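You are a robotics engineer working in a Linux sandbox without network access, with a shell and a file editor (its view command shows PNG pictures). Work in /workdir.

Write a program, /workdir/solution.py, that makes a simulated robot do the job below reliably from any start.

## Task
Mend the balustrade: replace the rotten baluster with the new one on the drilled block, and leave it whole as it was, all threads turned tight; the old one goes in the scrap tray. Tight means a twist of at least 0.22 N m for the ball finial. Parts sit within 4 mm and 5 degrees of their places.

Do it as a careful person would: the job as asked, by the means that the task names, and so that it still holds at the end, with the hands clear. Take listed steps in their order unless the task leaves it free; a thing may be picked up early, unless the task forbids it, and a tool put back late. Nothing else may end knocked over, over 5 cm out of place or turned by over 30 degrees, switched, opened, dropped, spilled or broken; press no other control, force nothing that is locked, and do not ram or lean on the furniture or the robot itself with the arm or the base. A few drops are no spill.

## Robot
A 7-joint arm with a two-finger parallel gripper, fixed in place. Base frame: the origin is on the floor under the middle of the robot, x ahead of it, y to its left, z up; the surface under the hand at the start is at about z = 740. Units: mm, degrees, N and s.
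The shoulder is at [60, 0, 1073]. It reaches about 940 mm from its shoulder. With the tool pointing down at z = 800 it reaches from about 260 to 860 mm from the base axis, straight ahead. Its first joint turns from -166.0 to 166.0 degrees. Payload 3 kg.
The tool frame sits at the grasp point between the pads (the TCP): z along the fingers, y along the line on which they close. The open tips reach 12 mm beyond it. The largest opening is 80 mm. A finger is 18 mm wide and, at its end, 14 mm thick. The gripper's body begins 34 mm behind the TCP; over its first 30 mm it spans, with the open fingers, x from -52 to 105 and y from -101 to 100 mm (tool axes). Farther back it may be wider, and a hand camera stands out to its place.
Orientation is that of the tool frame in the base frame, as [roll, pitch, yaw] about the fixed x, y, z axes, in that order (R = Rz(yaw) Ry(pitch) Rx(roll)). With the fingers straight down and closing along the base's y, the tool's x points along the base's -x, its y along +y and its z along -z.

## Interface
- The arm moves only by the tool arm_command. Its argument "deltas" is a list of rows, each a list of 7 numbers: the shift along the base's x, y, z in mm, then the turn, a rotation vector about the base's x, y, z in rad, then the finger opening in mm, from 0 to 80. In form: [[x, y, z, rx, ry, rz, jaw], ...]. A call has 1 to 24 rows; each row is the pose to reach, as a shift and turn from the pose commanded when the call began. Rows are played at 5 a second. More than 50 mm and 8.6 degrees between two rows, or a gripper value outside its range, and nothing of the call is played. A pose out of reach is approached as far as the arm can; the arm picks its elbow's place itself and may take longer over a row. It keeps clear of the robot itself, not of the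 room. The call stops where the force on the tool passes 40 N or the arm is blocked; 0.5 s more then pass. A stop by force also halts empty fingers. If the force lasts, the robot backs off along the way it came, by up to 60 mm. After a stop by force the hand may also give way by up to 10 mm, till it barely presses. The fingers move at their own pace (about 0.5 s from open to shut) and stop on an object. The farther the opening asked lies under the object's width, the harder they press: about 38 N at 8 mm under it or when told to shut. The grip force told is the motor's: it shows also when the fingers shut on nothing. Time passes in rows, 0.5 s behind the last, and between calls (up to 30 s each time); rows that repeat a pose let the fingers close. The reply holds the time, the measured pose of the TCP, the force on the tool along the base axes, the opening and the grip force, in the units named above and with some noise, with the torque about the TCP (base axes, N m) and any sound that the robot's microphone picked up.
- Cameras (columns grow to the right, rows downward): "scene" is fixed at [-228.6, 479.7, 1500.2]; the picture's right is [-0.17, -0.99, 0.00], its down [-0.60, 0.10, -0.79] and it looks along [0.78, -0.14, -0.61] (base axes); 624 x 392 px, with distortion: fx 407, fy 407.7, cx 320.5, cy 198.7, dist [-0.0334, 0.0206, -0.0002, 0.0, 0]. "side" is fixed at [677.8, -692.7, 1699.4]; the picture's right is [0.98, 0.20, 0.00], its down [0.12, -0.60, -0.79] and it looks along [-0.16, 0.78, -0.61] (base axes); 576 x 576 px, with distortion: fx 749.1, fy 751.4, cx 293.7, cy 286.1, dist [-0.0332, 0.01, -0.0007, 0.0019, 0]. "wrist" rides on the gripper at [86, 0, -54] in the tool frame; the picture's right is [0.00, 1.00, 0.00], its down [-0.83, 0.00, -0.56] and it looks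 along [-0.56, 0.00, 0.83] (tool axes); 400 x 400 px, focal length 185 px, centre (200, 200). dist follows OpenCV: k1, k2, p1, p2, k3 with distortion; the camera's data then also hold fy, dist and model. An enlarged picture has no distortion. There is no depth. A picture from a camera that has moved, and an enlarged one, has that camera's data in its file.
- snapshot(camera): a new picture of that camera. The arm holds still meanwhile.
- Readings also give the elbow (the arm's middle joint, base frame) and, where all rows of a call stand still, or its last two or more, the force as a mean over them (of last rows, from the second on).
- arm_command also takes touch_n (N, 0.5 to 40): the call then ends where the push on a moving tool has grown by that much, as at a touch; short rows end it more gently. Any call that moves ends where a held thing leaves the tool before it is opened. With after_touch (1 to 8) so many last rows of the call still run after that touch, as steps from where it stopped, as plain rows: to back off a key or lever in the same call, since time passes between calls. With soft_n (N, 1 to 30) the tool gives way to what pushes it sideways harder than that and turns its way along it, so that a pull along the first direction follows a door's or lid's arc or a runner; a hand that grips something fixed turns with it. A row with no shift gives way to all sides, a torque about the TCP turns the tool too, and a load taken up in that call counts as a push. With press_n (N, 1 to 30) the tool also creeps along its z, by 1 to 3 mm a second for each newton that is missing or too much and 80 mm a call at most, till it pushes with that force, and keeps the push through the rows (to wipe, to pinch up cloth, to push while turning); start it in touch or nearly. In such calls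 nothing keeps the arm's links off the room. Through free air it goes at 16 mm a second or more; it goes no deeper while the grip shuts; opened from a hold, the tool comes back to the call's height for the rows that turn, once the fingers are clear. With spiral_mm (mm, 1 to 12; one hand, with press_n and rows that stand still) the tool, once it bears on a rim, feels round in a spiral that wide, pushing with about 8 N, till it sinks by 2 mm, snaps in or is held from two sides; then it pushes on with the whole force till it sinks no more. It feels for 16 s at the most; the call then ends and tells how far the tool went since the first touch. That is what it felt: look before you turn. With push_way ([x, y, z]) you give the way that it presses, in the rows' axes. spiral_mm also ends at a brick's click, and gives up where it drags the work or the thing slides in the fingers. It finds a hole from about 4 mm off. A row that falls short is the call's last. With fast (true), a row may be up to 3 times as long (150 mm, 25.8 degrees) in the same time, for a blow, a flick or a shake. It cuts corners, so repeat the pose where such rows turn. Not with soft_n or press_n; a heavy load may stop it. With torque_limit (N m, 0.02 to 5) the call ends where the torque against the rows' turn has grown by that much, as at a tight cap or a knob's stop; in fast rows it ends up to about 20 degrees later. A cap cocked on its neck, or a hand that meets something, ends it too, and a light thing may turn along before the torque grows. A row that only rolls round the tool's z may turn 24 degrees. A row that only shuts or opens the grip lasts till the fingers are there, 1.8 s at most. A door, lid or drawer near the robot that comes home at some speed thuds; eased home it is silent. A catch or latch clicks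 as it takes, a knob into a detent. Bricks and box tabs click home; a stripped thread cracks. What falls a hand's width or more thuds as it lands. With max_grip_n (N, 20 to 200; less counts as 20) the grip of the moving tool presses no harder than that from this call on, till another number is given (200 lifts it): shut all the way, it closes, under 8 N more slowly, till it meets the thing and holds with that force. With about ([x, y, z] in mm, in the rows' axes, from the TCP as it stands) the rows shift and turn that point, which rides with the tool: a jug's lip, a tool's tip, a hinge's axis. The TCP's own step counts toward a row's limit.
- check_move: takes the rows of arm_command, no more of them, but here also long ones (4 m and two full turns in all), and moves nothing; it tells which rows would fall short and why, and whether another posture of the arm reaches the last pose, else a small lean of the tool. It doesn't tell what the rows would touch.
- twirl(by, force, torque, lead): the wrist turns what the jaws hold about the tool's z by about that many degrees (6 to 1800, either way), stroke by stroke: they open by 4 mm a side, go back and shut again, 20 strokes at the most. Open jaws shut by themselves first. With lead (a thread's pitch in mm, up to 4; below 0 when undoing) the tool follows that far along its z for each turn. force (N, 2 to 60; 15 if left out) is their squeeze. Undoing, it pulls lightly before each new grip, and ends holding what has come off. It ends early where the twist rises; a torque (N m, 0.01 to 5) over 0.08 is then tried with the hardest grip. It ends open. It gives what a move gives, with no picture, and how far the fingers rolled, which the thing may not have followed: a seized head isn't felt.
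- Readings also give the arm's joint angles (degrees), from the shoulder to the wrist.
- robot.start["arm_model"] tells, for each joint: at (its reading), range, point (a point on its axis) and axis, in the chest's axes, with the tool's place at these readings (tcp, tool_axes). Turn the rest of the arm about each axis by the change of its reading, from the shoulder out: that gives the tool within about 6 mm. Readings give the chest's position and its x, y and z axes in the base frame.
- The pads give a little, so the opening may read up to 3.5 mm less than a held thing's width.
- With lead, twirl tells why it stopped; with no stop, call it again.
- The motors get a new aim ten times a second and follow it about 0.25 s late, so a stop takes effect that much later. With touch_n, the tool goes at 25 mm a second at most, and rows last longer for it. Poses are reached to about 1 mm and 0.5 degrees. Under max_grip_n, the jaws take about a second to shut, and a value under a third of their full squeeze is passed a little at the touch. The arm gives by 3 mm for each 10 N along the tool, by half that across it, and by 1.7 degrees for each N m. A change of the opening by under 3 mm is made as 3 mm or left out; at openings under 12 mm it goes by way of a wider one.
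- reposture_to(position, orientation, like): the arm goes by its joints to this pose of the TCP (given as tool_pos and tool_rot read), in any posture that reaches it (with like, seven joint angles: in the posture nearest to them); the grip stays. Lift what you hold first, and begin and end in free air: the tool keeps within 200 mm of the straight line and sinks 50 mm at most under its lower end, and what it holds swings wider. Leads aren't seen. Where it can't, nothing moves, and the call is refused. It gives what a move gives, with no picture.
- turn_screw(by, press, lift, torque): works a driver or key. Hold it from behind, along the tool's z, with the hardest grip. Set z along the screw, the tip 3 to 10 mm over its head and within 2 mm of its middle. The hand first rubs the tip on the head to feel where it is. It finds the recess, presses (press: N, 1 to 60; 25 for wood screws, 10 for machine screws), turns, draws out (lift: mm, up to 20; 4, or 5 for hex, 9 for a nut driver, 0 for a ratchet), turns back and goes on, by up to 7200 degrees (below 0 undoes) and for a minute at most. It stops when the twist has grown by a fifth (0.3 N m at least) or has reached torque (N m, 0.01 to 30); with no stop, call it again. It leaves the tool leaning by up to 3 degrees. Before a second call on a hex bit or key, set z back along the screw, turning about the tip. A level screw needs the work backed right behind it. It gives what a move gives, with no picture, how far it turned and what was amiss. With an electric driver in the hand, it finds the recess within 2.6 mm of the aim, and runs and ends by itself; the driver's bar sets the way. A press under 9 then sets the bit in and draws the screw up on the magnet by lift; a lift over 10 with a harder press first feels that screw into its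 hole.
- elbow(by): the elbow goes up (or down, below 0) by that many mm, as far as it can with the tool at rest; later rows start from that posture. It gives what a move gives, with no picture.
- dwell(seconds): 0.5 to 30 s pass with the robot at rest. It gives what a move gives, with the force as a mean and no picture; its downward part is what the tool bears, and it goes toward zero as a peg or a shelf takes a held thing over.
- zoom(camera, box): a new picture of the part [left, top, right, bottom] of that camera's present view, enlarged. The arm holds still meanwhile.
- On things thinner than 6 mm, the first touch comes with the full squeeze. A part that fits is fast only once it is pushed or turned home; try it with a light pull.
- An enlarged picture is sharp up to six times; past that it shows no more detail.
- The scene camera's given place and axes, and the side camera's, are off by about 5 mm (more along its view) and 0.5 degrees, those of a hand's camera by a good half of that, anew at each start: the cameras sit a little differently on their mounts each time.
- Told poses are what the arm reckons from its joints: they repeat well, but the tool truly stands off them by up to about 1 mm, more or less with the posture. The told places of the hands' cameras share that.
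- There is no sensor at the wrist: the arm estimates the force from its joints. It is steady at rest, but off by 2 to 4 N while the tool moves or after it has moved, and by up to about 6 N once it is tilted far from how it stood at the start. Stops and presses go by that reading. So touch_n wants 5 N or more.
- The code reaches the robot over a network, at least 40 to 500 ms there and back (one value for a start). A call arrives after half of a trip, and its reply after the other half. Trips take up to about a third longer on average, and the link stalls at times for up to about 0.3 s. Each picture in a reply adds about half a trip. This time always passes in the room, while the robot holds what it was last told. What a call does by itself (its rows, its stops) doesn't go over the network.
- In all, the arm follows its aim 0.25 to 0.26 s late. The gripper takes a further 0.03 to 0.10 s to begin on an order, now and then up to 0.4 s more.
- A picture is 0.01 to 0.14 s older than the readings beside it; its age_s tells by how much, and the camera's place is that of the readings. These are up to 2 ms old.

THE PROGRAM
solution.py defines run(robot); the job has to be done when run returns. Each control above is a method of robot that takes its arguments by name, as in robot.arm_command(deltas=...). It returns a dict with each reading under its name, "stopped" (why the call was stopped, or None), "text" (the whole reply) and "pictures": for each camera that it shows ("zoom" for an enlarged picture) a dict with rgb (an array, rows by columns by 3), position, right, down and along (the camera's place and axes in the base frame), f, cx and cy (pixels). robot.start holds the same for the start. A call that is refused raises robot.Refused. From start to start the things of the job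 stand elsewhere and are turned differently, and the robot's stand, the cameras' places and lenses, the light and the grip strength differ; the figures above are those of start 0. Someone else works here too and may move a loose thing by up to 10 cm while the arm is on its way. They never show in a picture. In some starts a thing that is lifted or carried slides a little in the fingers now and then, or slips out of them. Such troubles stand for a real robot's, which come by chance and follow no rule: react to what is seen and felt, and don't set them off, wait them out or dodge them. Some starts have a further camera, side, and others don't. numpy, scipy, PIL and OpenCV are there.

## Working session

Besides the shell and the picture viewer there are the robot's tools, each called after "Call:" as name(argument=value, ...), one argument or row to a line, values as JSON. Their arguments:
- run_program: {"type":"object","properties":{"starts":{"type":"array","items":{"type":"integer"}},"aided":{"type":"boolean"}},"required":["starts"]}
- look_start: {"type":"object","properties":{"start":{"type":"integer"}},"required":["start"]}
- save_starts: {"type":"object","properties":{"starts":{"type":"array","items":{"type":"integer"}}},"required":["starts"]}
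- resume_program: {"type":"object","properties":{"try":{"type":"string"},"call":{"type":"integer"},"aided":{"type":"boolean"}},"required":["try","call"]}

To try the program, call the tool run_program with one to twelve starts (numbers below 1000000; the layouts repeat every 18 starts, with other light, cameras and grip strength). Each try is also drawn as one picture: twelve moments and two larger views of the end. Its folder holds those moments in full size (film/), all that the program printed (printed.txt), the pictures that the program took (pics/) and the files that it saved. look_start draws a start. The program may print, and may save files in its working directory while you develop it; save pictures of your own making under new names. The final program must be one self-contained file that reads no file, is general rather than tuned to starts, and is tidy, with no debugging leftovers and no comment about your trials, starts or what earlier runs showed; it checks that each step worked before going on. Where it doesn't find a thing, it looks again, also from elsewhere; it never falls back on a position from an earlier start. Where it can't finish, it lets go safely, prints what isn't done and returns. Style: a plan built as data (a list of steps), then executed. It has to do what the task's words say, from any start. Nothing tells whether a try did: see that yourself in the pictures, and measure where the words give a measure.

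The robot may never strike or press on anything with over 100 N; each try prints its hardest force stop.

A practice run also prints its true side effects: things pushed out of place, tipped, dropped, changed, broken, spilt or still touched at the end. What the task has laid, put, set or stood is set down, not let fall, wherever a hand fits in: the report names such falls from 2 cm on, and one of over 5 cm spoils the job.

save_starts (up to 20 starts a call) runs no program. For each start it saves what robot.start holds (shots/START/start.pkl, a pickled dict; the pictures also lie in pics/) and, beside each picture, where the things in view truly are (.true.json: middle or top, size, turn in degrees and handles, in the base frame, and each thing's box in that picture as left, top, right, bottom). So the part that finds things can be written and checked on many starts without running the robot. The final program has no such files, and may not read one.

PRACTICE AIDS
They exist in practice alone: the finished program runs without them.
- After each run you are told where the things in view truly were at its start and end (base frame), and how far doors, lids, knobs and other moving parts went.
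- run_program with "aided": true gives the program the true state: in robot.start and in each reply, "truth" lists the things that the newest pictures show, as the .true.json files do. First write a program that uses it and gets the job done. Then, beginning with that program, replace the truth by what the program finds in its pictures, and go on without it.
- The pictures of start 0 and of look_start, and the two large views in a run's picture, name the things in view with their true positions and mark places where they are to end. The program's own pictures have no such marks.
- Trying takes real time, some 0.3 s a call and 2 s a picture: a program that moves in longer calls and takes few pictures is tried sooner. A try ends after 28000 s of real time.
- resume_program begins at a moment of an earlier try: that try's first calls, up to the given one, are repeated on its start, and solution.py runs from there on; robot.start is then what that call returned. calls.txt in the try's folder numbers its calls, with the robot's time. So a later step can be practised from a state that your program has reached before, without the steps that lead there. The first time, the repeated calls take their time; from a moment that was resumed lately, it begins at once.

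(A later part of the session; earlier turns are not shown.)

```bash
cd /workdir && wc -l src/*.py && cat src/50_arm.py src/70_skills.py
```

```text
  264 src/10_geometry.py
  109 src/20_parts.py
  214 src/30_vision.py
  125 src/40_search.py
  266 src/50_arm.py
  279 src/60_job.py
  517 src/70_skills.py
  197 src/90_plan.py
 1971 total


# ---------------------------------------------------------------- the arm

MAX_STRETCH = 706.0


class Trouble(Exception):
    """A step did not work out."""


class Pose:
    """A place of the tool. At zero angles the fingers point down; lean tips them along the yaw."""

    def __init__(self, position, yaw, lean=0.0, roll=0.0):
        self.position, self.yaw, self.lean, self.roll = vec(*position), yaw, lean, roll
        self.angles = vec(yaw, lean, roll)
        self.axes = Rotation.from_euler("ZYX", [yaw, -lean, roll], degrees=True).as_matrix() @ TOOL_DOWN

    @staticmethod
    def of(position, axes, near_yaw=None):
        """The pose with these axes; of its yaws, the one within the wrist's range or nearest near_yaw."""
        yaw, pitch, roll = Rotation.from_matrix(axes @ TOOL_DOWN).as_euler("ZYX", degrees=True)
        return Pose(position, wrap(yaw, azimuth(position) + 45 if near_yaw is None else near_yaw), -pitch, roll)

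    def shifted(self, shift):
        return Pose(self.position + shift, *self.angles)

    def at_height(self, z):
        return self.shifted((z - self.position[2]) * UP)

    def backed(self, distance):
        return self.shifted(-distance * self.axes[:, 2])

    def line_to(self, goal, step, angle_step=8.0):
        shift, change = goal.position - self.position, goal.angles - self.angles
        count = max(1, math.ceil(np.linalg.norm(shift) / step), math.ceil(np.linalg.norm(change) / angle_step))
        return [Pose(self.position + t * shift, *(self.angles + t * change)) for t in np.arange(1, count + 1) / count]

    def wrist(self):
        """The middle of the wrist, and the way from the tool's axis to it."""
        along = self.axes[:, 2]
        behind = self.position - 207 * along
        inward = unit(np.cross(along, np.cross(SHOULDER - behind, along)))
        return behind + 88 * inward, inward

    def stretch(self):
        return np.linalg.norm(self.wrist()[0] - SHOULDER)

    def forearm(self):
        """The forearm's direction, with the elbow up."""
        span = self.wrist()[0] - SHOULDER
        length = np.linalg.norm(span)
        dip = math.acos(np.clip((392.8 ** 2 + length ** 2 - 326.6 ** 2) / (2 * 392.8 * length), -1, 1)) + 0.21
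        return turn(dip * unit(np.cross(UP, span))) @ span / length

    def strain(self):
        """0 where the arm takes this pose with ease; it grows near the limits of its joints."""
        stretch, forearm = self.stretch(), self.forearm()
        across = unit(np.cross(UP, self.wrist()[0] - SHOULDER))
        bend = math.degrees(math.asin(np.cross(forearm, self.axes[:, 2]) @ across)) if forearm[2] < -0.3 else 90
        twist = abs(self.yaw - azimuth(self.position) - 45)
        return (4 * max(0, stretch - MAX_STRETCH + 4) + max(0, 320 - stretch) + max(0, 10 - bend)
                + 4 * max(0, -15 - bend) + 4 * max(0, twist - 142))

    def within_reach(self):
        """This pose, drawn in or pushed out as far as the arm needs."""
        pose, outward = self, heading(azimuth(self.position))
        for _ in range(100):
            stretch = pose.stretch()
            if 300 <= stretch <= MAX_STRETCH:
                break
            pose = pose.shifted(outward * (5 if stretch < 300 else -5))
        return pose


def finger_boxes(opening, sizes):
    return [Box((-x, min(side * (opening / 2 + y) for y in ys), z0), (x, max(side * (opening / 2 + y) for y in ys), z1))
            for side in (-1, 1) for x, ys, (z0, z1) in sizes]


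def hand_in_view(position, axes, opening):
    """What of the gripper hides things from its own camera."""
    fingers = finger_boxes(opening, [(11, (-1.5, 16), (-14, 14)), (13, (3, 24), (-24, -5)), (14, (8, 34), (-40, -16))])
    return Body("hand", [Box((-40, -110, -110), (17, 110, -33))] + fingers, position, axes)


def arm_bodies(pose, opening):
    """Fingers, gripper with camera, wrist and forearm as blocks, to keep them clear of things."""
    (wrist, inward), forearm, along = pose.wrist(), pose.forearm(), pose.axes[:, 2]
    across = unit(np.cross(UP, forearm))
    fingers = finger_boxes(opening, [(9, (0, 14), (-18, 12)), (11, (0, 24), (-34, -18))])
    gripper = [Box((-52, -101, -110), (35, 101, -34)), Box((30, -30, -100), (108, 30, -34)),
               Box((-70, -70, -260), (70, 70, -110))]
    return [Body("fingers", fingers, pose.position, pose.axes), Body("gripper", gripper, pose.position, pose.axes),
            Body("wrist", [Box((-130, -125, -60), (55, 125, 55))], wrist,
                 np.c_[inward, np.cross(along, inward), along]),
            Body("forearm", [Box((-250, -125, -55), (0, 125, 55))], wrist,
                 np.c_[forearm, across, np.cross(forearm, across)])]


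class Arm:
    """Moves the tool. aim is the commanded pose, tool the measured one.

    A held part goes with the tool; lost is a part that has slipped out and is still to be found.
    """

    def __init__(self, robot):
        self.robot, self.held, self.hold, self.lost, self.pick_lean = robot, None, None, None, 0.0
        self.read(robot.start, azimuth(vec(*robot.start["tool_pos"])) - robot.start["joint angles"][6])
        self.aim, self.jaw = self.tool, min(self.opening, 80.0)

    def read(self, reply, near_yaw):
        axes = Rotation.from_euler("xyz", reply["tool_rot"], degrees=True).as_matrix()
        self.tool = Pose.of(vec(*reply["tool_pos"]), axes, near_yaw)
        self.force, self.twist = vec(*reply["ft_force"]), reply["torque"][2]
        self.opening, self.joints = reply["gripper_width"], vec(*reply["joint angles"])
        if self.held:
            self.held.put(*self.carried(self.tool))

    def note(self, reply, goal):
        """Take in the reply to a move. Returns why the arm stopped short of goal, or None."""
        self.read(reply, azimuth(vec(*reply["tool_pos"])) + 45)
        stopped = reply["stopped"]
        off = np.linalg.norm(self.tool.position - goal.position)
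        if not stopped and (off > 4 + np.linalg.norm(self.force) / 3 or abs(self.tool.yaw - goal.yaw) > 4):
            stopped = "the pose was not reached"
        self.aim = self.tool if stopped else goal
        if self.held and (self.opening < self.held.kind.width - 8.8 or "left the tool" in (stopped or "")):
            self.lost, self.held = self.held, None
            raise Trouble(f"the {self.lost.name} slipped out")
        return stopped

    def rows(self, poses):
        return [[*map(float, pose.position - self.aim.position),
                 *map(float, Rotation.from_matrix(pose.axes @ self.aim.axes.T).as_rotvec()), float(self.jaw)]
                for pose in poses]

    def play(self, poses, **options):
        """Go through the poses. Returns why the arm stopped short, or None."""
        for first in range(0, len(poses), 24):
            batch = poses[first:first + 24]
            stopped = self.note(self.robot.arm_command(deltas=self.rows(batch), **options), batch[-1])
            if stopped:
                return stopped
        return None

    def reaches(self, poses):
        """Whether the joints can go through these poses from where they are."""
        some = poses[::-math.ceil(len(poses) / 24)][::-1]
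        return "fall short" not in self.robot.check_move(deltas=self.rows(some))["text"]

    def drift(self):
        """How far the first joint has turned away from the hand; that swings the elbow aside."""
        return wrap(self.joints[0] - azimuth(self.tool.wrist()[0]))

    def straighten(self):
        """Bring the elbow back up, bit by bit. The hand needs free air around it."""
        for _ in range(4):
            drift = self.drift()
            if abs(drift) < 15:
                return
            like = self.joints - min(1, 45 / abs(drift)) * vec(drift, 0, self.joints[2], 0, 0, 0, 0)
            angles = Rotation.from_matrix(self.aim.axes).as_euler("xyz", degrees=True)
            try:
                reply = self.robot.reposture_to(position=self.aim.position.tolist(), orientation=angles.tolist(),
                                                like=like.tolist())
            except self.robot.Refused:
                return
            self.note(reply, self.aim)

    def follow(self, poses):
        stopped = self.play([pose for a, b in zip([self.aim] + poses, poses) for pose in a.line_to(b, 45.0, 8.4)])
        if stopped:
            raise Trouble(f"the arm was stopped ({stopped})")

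    def move(self, goal, step=20.0, angle_step=8.0):
        self.follow(self.aim.line_to(goal, step, angle_step))

    def feel(self, goal, force=7.0):
        """Move slowly to goal, the last bit slowest. Returns whether something is in the way."""
        for _ in range(4):
            poses, start = [self.aim] + self.aim.line_to(goal, 8.0, 4.0), self.tool.position
            if not self.play(poses[1:-1] + poses[-2].line_to(goal, 2.0), touch_n=force):
                return False
            if min(np.linalg.norm(self.tool.position - place) for place in (start, goal.position)) < 4:
                break
        return True

    def pull(self, distance):
        """Lift lightly. Returns whether the hand came up with no more than the weight of a part in it."""
        start, weight = self.aim, self.force[2]
        if not self.feel(start.shifted(distance * UP), 9) and self.force[2] > weight - 11:
            return True
        self.feel(start, 12)
        return False

    def set_jaw(self, opening, **options):
        if abs(opening - self.jaw) > 1 or options:
            self.jaw = opening
            self.play([self.aim], **options)

    def take_hold(self, part):
        """From now on the part goes with the tool, as it lies to it now."""
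        self.held = part
        self.hold = (part.origin - self.tool.position) @ self.tool.axes, self.tool.axes.T @ part.axes

    def pick_up(self, part):
        self.take_hold(part)
        self.pick_lean = self.tool.lean

    def let_go(self, opening):
        self.held = None
        self.set_jaw(opening)

    def carried(self, pose):
        """Where the held part is with the tool at pose."""
        return pose.position + pose.axes @ self.hold[0], pose.axes @ self.hold[1]

    def pose_for(self, origin, yaw, tilt=0.0):
        """The pose at about this yaw that has the held part at origin: upright, or its foot tipped along the yaw."""
        head = self.hold[1][:, 2]
        axes = Pose(origin, yaw, tilt + math.degrees(math.atan2(-head[0], -head[2]))).axes
        axes = swing(axes @ head, -Pose(origin, yaw, tilt).axes[:, 2]) @ axes
        return Pose.of(origin - axes @ self.hold[0], axes, yaw)

    def pose_lying(self, place, yaw):
        """The pose at about this yaw that has the held part lying on place, much as it was picked up."""
        kind, axes = self.held.kind, Pose(place, yaw, self.pick_lean).axes
        head, tilt = axes @ self.hold[1][:, 2], kind.rests[0][0]
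        axes = swing(head, -Pose(place, bearing(-head), tilt).axes[:, 2]) @ axes
        return Pose.of(place + kind.height(tilt) * UP - axes @ self.hold[0], axes, yaw)


class Eyes:
    """Takes the pictures."""

    def __init__(self, robot, arm):
        self.robot, self.arm = robot, arm
        self.cameras = {name: Camera() for name in robot.start["pictures"]}
        self.first = [self.view(name, picture) for name, picture in robot.start["pictures"].items()]
        for view in self.first:
            view.camera.learn_bench([view])

    def view(self, name, picture):
        tool = self.arm.tool
        hand = [hand_in_view(tool.position, tool.axes, self.arm.opening)] if name == "wrist" else []
        return View(picture, self.cameras[name], hand)

    def snapshot(self, name):
        return self.view(name, self.robot.snapshot(camera=name)["pictures"][name])

    def close_up(self, bodies):
        """The wrist camera's picture of the bodies, enlarged as far as they fit."""
        tool = self.arm.tool
        points = np.vstack([body.fill(30) for body in bodies]) - tool.position
        local = (points @ tool.axes - [86, 0, -54]) @ np.array([[0, 1, 0], [-0.83, 0, -0.56], [-0.56, 0, 0.83]]).T
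        depth = np.maximum(local[:, 2:], 20)
        pixels, margin = 200 + 185 * local[:, :2] / depth, 185 * 20 / depth
        low, high = np.clip((pixels - margin).min(0), 0, 400), np.clip((pixels + margin).max(0), 0, 400)
        size = int(max(100, *(high - low)))
        if size > 320:
            return self.snapshot("wrist")
        left, top = (int(v) for v in np.clip((low + high - size) / 2, 0, 400 - size))
        reply = self.robot.zoom(camera="wrist", box=[left, top, left + size, top + size])
        return self.view("wrist", reply["pictures"]["zoom"])


# ---------------------------------------------------------------- handling the parts

LEANS = (0, 10, 17, 22, 27)
LYING_LEANS = (0, 12, 24, -22, -44)     # the hand just clears the bench at the extremes
RAKE = 65.0                             # how far a part is drawn along the bench in one go


class Handling(Workplace):
    """Taking parts up, setting them down and putting them in their seats."""

    def lean_for(self, *points):
        """The least lean of the tool at which the arm reaches these points."""
        return min(LEANS, key=lambda lean: lean + sum(Pose(p, azimuth(p), lean).strain() for p in points))

    def facing(self, yaw):
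        """A small merit for a yaw at which the camera sees the balusters side by side."""
        return 6 * abs(heading(yaw) @ self.sill.axes[:, 1])

    def grips(self, part, leans=(0,)):
        """The poses in which the fingers can take a part."""
        point = part.grip_point()
        if not part.kind.round:
            return [Pose.of(point, part.axes @ yawed(flip) @ TOOL_DOWN) for flip in (0, 180)]
        if not part.lies():
            return [Pose(point, azimuth(point) + twist, lean) for twist in range(-100, 191, 10) for lean in leans]
        if part.kind is FINIAL:     # by its ball, or end to end
            ways = [(1, 0, side, lean) for side in (0, -30, 30, 180, 150, 210) for lean in LYING_LEANS]
            ways += [(1, -5.5, side, lean) for side in (90, -90) for lean in LYING_LEANS]
        else:                       # near either end, the fingers tipped towards its middle
            ways = [(end, part.kind.grip, side, lean) for end in (1, -1) for side in (0, 180) for lean in LYING_LEANS
                    if lean * heading(side)[0] >= 0 and end * part.axes[2, 2] > -0.15]
        return [Pose(part.world(end * height * UP), wrap(bearing(-end * part.axes[:, 2]) + side, azimuth(point) + 45),
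                     lean).backed(6.5) for end, height, side, lean in ways]

    def reach_for(self, part, grips, bonus=lambda pose: 0.0):
        """Bring the open fingers round a part, in the best of the poses that grips() gives for it."""
        arm = self.arm
< truncated lines 316-512 >
..., UP) @ part.axes
                return self.release(part)
            self.bench.room[self.bench.distance_to([part]) < 20] = 0
            arm.move(arm.aim.shifted(50 * UP))
        raise Trouble(f"the {part.name} could not be set down")

    def sight_guides(self, part, lookout):
        """From lookout(), find exactly where the studs or the socket for the held part are."""
        for _ in range(4):
            self.travel(lookout().within_reach())
            if self.locate(self.sill):
                continue
            guides = Body("guides", part.guides(), *self.sill.pose(), tint="grey")
            spread = (1.5, 1.5, 0.2, 0, 0, 0 if part.kind.round else 0.5)
            if fit([self.eyes.close_up([guides])], [guides], self.things, spread) > GOOD_FIT - 0.15:
                move_together(self.group(self.sill), self.sill.origin, guides.origin - self.sill.origin,
                              guides.axes @ self.sill.axes.T)
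            return
        raise Trouble("the balustrade does not stay in its place")

    def hover(self, origin, yaw):
        """Bring the held part exactly to origin."""
        self.hop(self.arm.pose_for(origin, yaw))
        self.check_hold()
        pose = self.arm.pose_for(origin, yaw)
        self.arm.move(pose, angle_step=4)
        error = (pose.position - self.arm.tool.position) * [1, 1, 0]
        if np.linalg.norm(error) > 0.4:
            self.arm.move(pose.shifted(error))

    def seat_yaw(self, part):
        """The tool's yaw for putting the held baluster or rail in its place."""
        arm, home = self.arm, self.sill.world(part.home)
        if part.kind.round:
            points = self.obstacles([])
            poses = [arm.pose_for(home, yaw) for yaw in self.socket_yaws(home)]
            return self.choose([(self.facing(pose.yaw) + self.worth(pose, points, part.kind.opening),
                                 [pose.shifted(40 * UP), pose]) for pose in poses])[1][0].yaw
        yaw = arm.tool.yaw + self.sill.yaw() - part.yaw()
        yaws = [wrap(yaw + flip, azimuth(home) + 45) for flip in (0, 180)]
        return yaws[0] if arm.pose_for(home, yaws[0]).strain() <= arm.pose_for(home, yaws[1]).strain() + 20 else yaws[1]

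    def socket_yaws(self, home):
        return wrap(self.sill.yaw() + np.arange(0, 360, 10), azimuth(home) + 45)

    def enter(self, part, rim):
        """Lower the held part 6 mm past the height where it meets its guides. Returns whether it took them all."""
        arm = self.arm
        goal = arm.aim.shifted((rim - 6 - part.origin[2]) * UP)
        poses = arm.aim.line_to(goal.shifted(7 * UP), 3.0)
        for k in range(1, 19):
            sway = 0.0 if part.kind.round else 1.3 * min(1, (18 - k) / 3)
            poses.append(Pose(goal.position + sway * heading(60 * k) + 7 * (1 - k / 18) * UP,
                              goal.yaw + 0.3 * sway * math.sin(k / 2), goal.lean, goal.roll))
        arm.play(poses, touch_n=12)
        self.check_hold()
        ends = part.world([(0, 0, 0)] if part.kind.round else [(x, 0, 0) for x in STUD_X])
        return ends[:, 2].max() < rim - 2.7

    def seat(self, part):
        """Lower the held baluster or rail into its place on the sill, and let go of it."""
        arm, depth = self.arm, part.kind.depth

        def lookout():
            pose = arm.pose_for(self.sill.world(part.home) + (depth + 25) * UP, self.seat_yaw(part))
            if part.kind.round:
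                return pose
            crosswise = pose.yaw + (90 if pose.yaw < azimuth(pose.position) + 45 else -90)
            return Pose(pose.position + 70 * UP + 40 * heading(crosswise), crosswise)

        for offset in (0, 0, 1.5, -1.5):
            self.sight_guides(part, lookout)
            home = self.sill.world(part.home + [offset, 0, 0])
            self.hover(home + (depth + 7) * UP, arm.aim.yaw if part.kind.round else self.seat_yaw(part))
            start = arm.aim
            if self.enter(part, home[2] + depth):
                arm.feel(start.shifted(-(depth + 8.5) * UP), 8)
                if part.origin[2] < home[2] + 3.5:
                    part.set_on(self.sill, part.home)
                    return self.release(part)
            if not arm.pull(start.position[2] - arm.aim.position[2]):
                self.give_up(part, "is stuck")
        raise Trouble(f"the {part.name} did not go into its place")

    def laying_path(self, part, way, slope):
        """Poses that set the held baluster's foot down at one end of the tray and lower its head to the other."""
        along = way * self.tray.axes[:, 1]
        yaw = wrap(bearing(along * np.sign(slope)), azimuth(self.tray.origin) + 45)
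        if slope == 90:
            return [self.arm.pose_lying(self.tray.world((0, 0, TRAY_FLOOR + z)), yaw) for z in (12, 6, 2, -1)]
        foot = self.tray.world((0, 0, TRAY_FLOOR + 2)) + 76 * along
        tip = (part.world(-TIP_Z * UP) - self.arm.tool.position) @ self.arm.tool.axes
        length, lean = math.hypot(tip[0], tip[2]), slope - math.degrees(math.atan2(-tip[0], tip[2]))
        rises = np.linspace(math.radians(90 - abs(slope)), math.asin(29 / length), 12)
        return [Pose(foot + length * (math.sin(rise) * UP - math.cos(rise) * along), yaw, lean)
                for rise, lean in zip(rises, np.linspace(lean, math.copysign(24, slope), 12))]

    def lay_in_tray(self, part):
        """Lay the held baluster down in the tray; in a light grip it swivels as its foot touches."""
        arm = self.arm
        self.look_from_above(self.tray.origin, 440)
        self.locate(self.tray)
        self.check_hold()
        for _ in range(4):
            points, options = self.obstacles([self.tray]), []
            crosswise = abs(arm.pose_for(part.origin, 0).lean) > 45
            for way, slope in itertools.product((1, -1), (90,) if crosswise else (-40, 40, -30, 30)):
                path = self.laying_path(part, way, slope)
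                options.append((min(self.worth(pose, points) for pose in path[::-3]), path, way, slope))
            _, path, way, slope = self.choose(options)
            self.travel(path[0].shifted(45 * UP))
            if not self.locate(self.tray):
                break
        self.check_hold()
        path = self.laying_path(part, way, slope)
        arm.feel(path[0].shifted(6 * UP), 10)
        arm.set_jaw(arm.jaw, max_grip_n=20)
        arm.play(path, touch_n=14)
        if arm.tool.position[2] > path[-1].position[2] + 12:
            raise Trouble(f"the {part.name} did not go down into the tray")
        part.put(self.tray.world((0, 0, TRAY_FLOOR + 13)), swing(UP, -way * self.tray.axes[:, 1]))
        self.release(part)


# ---------------------------------------------------------------- the threads

FREE_AFTER = 360 * THREAD_DEPTH / THREAD_PITCH      # degrees of turn from tight to free
TIGHT = 0.22                                        # N m
# The twist is read with noise: the fewer the readings, the higher their mean has to be to prove a finial tight.
FIRM_TWISTS = ((2, TIGHT + 0.26), (6, TIGHT + 0.1), (40, TIGHT + 0.04))


class Threading(Handling):
    """Turning the finials off and on, stroke by stroke, about the upright through the ball."""

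    def stroke_range(self, finial):
        """The tool's lean, and the least and greatest yaw of a stroke, at the finial's stud."""
        ball = self.sill.world(finial.home)
        points, side, choices = self.obstacles(self.group(self.sill)), azimuth(ball), []
        for lean in LEANS:
            yaws = side + (np.arange(-80, 81, 5) if lean else np.arange(-100, 191, 5))
            poses = [Pose(ball + 10 * UP, yaw, lean) for yaw in yaws]
            runs, _ = ndimage.label([pose.stretch() <= MAX_STRETCH and self.gaps(pose, points)[:4].min() > 0
                                     for pose in poses])
            if runs.any():
                run = yaws[runs == 1 + np.argmax(np.bincount(runs)[1:])]
                choices.append((min(np.ptp(run), 120 if lean else 300) - lean, lean, run[0], run[-1]))
        if not choices or max(choices)[3] - max(choices)[2] < 30:
            raise Trouble(f"the {finial.name} is out of reach")
        return max(choices)[1:]

    def thread_height(self, finial):
        """Where the ball of a finial on its stud is, going by how far it is undone."""
        return self.sill.world(finial.home)[2] + THREAD_PITCH * np.clip(finial.slack, 0, FREE_AFTER) / 360

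    def grip_ball(self, finial, yaw, lean):
        self.reach_for(finial, lambda: [Pose(finial.origin * [1, 1, 0] + self.thread_height(finial) * UP, yaw, lean)])

    def stroke(self, finial, yaw, step=22.0, press=0.0, **options):
        """Turn the tool to this yaw about the finial's axis; shut fingers take the finial along its thread.

        With press, the tool aims that many mm too low, and so holds the balustrade down.
        """
        arm = self.arm
        start, slack, shut = arm.aim, finial.slack, arm.jaw < finial.kind.width
        finial.slack = slack + shut * (yaw - start.yaw)
        goal = Pose(finial.origin * [1, 1, 0] + (self.thread_height(finial) - press) * UP, yaw, start.lean)
        stopped = arm.play(start.line_to(goal, 5.0, min(step, 8.4 if abs(goal.lean) > 0.5 else 22)), **options)
        finial.slack = slack + shut * (arm.aim.yaw - start.yaw)
        finial.origin = finial.origin * [1, 1, 0] + self.thread_height(finial) * UP
        return stopped

    def comes_away(self):
        """Pull lightly on the gripped finial: does it follow?"""
        arm = self.arm
        start, height, force = arm.aim, arm.tool.position[2], arm.force[2]
        arm.move(start.shifted(3.2 * UP))
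        follows = arm.tool.position[2] > height + 1.5 and arm.force[2] > min(force, 0) - 3.5
        arm.move(start)
        return follows

    def loosen(self, finial):
        """Undo a finial slowly, grip by grip, till it turns freely. A quick turn could take the balustrade along."""
        arm = self.arm
        for number in range(15):
            lean, low, high = self.stroke_range(finial)
            self.grip_ball(finial, low + 7 * (number % 4), lean)
            idle, stood, twists = arm.twist, self.sill.yaw(), [0.0]
            self.shut_on(finial, max_grip_n=200)
            while len(twists) <= 8 and sum(twists[-3:]) < 1.2:
                self.stroke(finial, min(high, arm.aim.yaw + 4), step=2, press=2.5)
                twists.append(idle - arm.twist)
            self.stroke(finial, arm.aim.yaw)
            self.release(finial)
            self.locate(finial)
            if np.mean(twists[-3:]) < 0.3 and abs(wrap(self.sill.yaw() - stood)) < 2:
                return
            finial.slack = 0.0
        raise Trouble(f"the {finial.name} does not come loose")

    def unscrew(self, finial):
        """Turn a finial off its stud and lift it."""
        arm = self.arm
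        if finial.slack < 30:
            self.loosen(finial)
        lean, low, high = self.stroke_range(finial)
        self.grip_ball(finial, low, lean)
        while finial.slack < 2.5 * FREE_AFTER:
            self.shut_on(finial, max_grip_n=200)
            if self.stroke(finial, high):
                raise Trouble(f"the {finial.name} does not turn")
            if finial.slack > FREE_AFTER + 200 and self.comes_away():
                finial.slack = FREE_AFTER
                return self.lift(finial)
            arm.set_jaw(finial.kind.opening)
            self.stroke(finial, low)
        raise Trouble(f"the {finial.name} does not come off")

    def stand_up(self, finial):
        """Bring a lying finial onto its foot. If it lies awkwardly for that, it is laid out in a free place first."""
        for _ in range(4):
            if not finial.lies():
                return
            self.take(finial, bonus=lambda grip: 38.0 * finial.is_righted_by(grip))
            self.set_down(finial)
            self.find_anew(finial)
        raise Trouble(f"the {finial.name} does not stand")

    def fetch(self, finial, lean):
        """Take a finial up at the lean that its stud needs. One that is hemmed in goes to a freer place first."""
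        for leans in (LEANS, LEANS, [lean]):
            self.stand_up(finial)
            self.take(finial, leans, lambda pose: 30.0 * (pose.lean == lean))
            if abs(self.arm.pose_for(finial.origin, 0).lean - lean) < 3 or len(leans) == 1:
                return
            self.set_down(finial)

    def start_thread(self, finial, low, high):
        """Set the held finial on its stud and give it a first stroke."""
        arm = self.arm
        for _ in range(4):
            self.sight_guides(finial, lambda: arm.pose_for(self.sill.world(finial.home) + 35 * UP, high))
            top = self.sill.world(finial.home) + THREAD_DEPTH * UP
            self.hover(top + 8 * UP, high)
            arm.feel(arm.aim.shifted(-9.5 * UP), 8)
            if finial.origin[2] < top[2] + 3:
                ball = top - 1.5 * UP
                count = math.ceil((high - low) / 8)
                arm.play([arm.pose_for(ball - THREAD_PITCH * (high - yaw) / 360 * UP, yaw)
                          for yaw in np.linspace(high, low, count + 1)])
                arm.move(arm.aim.shifted(1.5 * UP))
                if not self.comes_away():
                    arm.let_go(finial.kind.opening)
                    finial.slack = FREE_AFTER - (high - low)
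                    finial.set_on(self.sill, finial.home + THREAD_PITCH * finial.slack / 360 * UP)
                    return
            arm.move(arm.aim.shifted(20 * UP))
        raise Trouble(f"the {finial.name} does not take the thread")

    def tighten(self, finial, lean, low, high):
        """Turn a finial that sits on its thread home: fast at first, then step by step till the twist is there."""
        arm, idle, twists, give_up_at = self.arm, [], [0.0] * 40, min(finial.slack, 0) - 1000
        self.grip_ball(finial, high, lean)
        while True:
            idle, firm = idle[-3:] + [arm.twist], []
            self.shut_on(finial, max_grip_n=200)
            if finial.slack > 130:
                self.stroke(finial, max(low, high - finial.slack + 120), torque_limit=0.3)
            while arm.aim.yaw > low + 3 and not firm:
                self.stroke(finial, max(low, arm.aim.yaw - (4 if max(twists[-2:]) > 0.2 else 12)))
                twists.append(arm.twist - np.mean(idle))
                firm = [np.mean(twists[-count:]) for count, twist in FIRM_TWISTS if np.mean(twists[-count:]) > twist]
            arm.set_jaw(finial.kind.opening)
            if firm and np.mean(twists[-3:]) - (arm.twist - np.mean(idle)) > TIGHT:
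                print(f"The {finial.name} is tight at {firm[0]:.2f} N m.")
                finial.slack = 0.0
                finial.set_on(self.sill, finial.home)
                return self.release(finial)
            if finial.slack < give_up_at:
                raise Trouble(f"the {finial.name} does not get tight")
            idle.append(arm.twist)
            self.stroke(finial, high)
```

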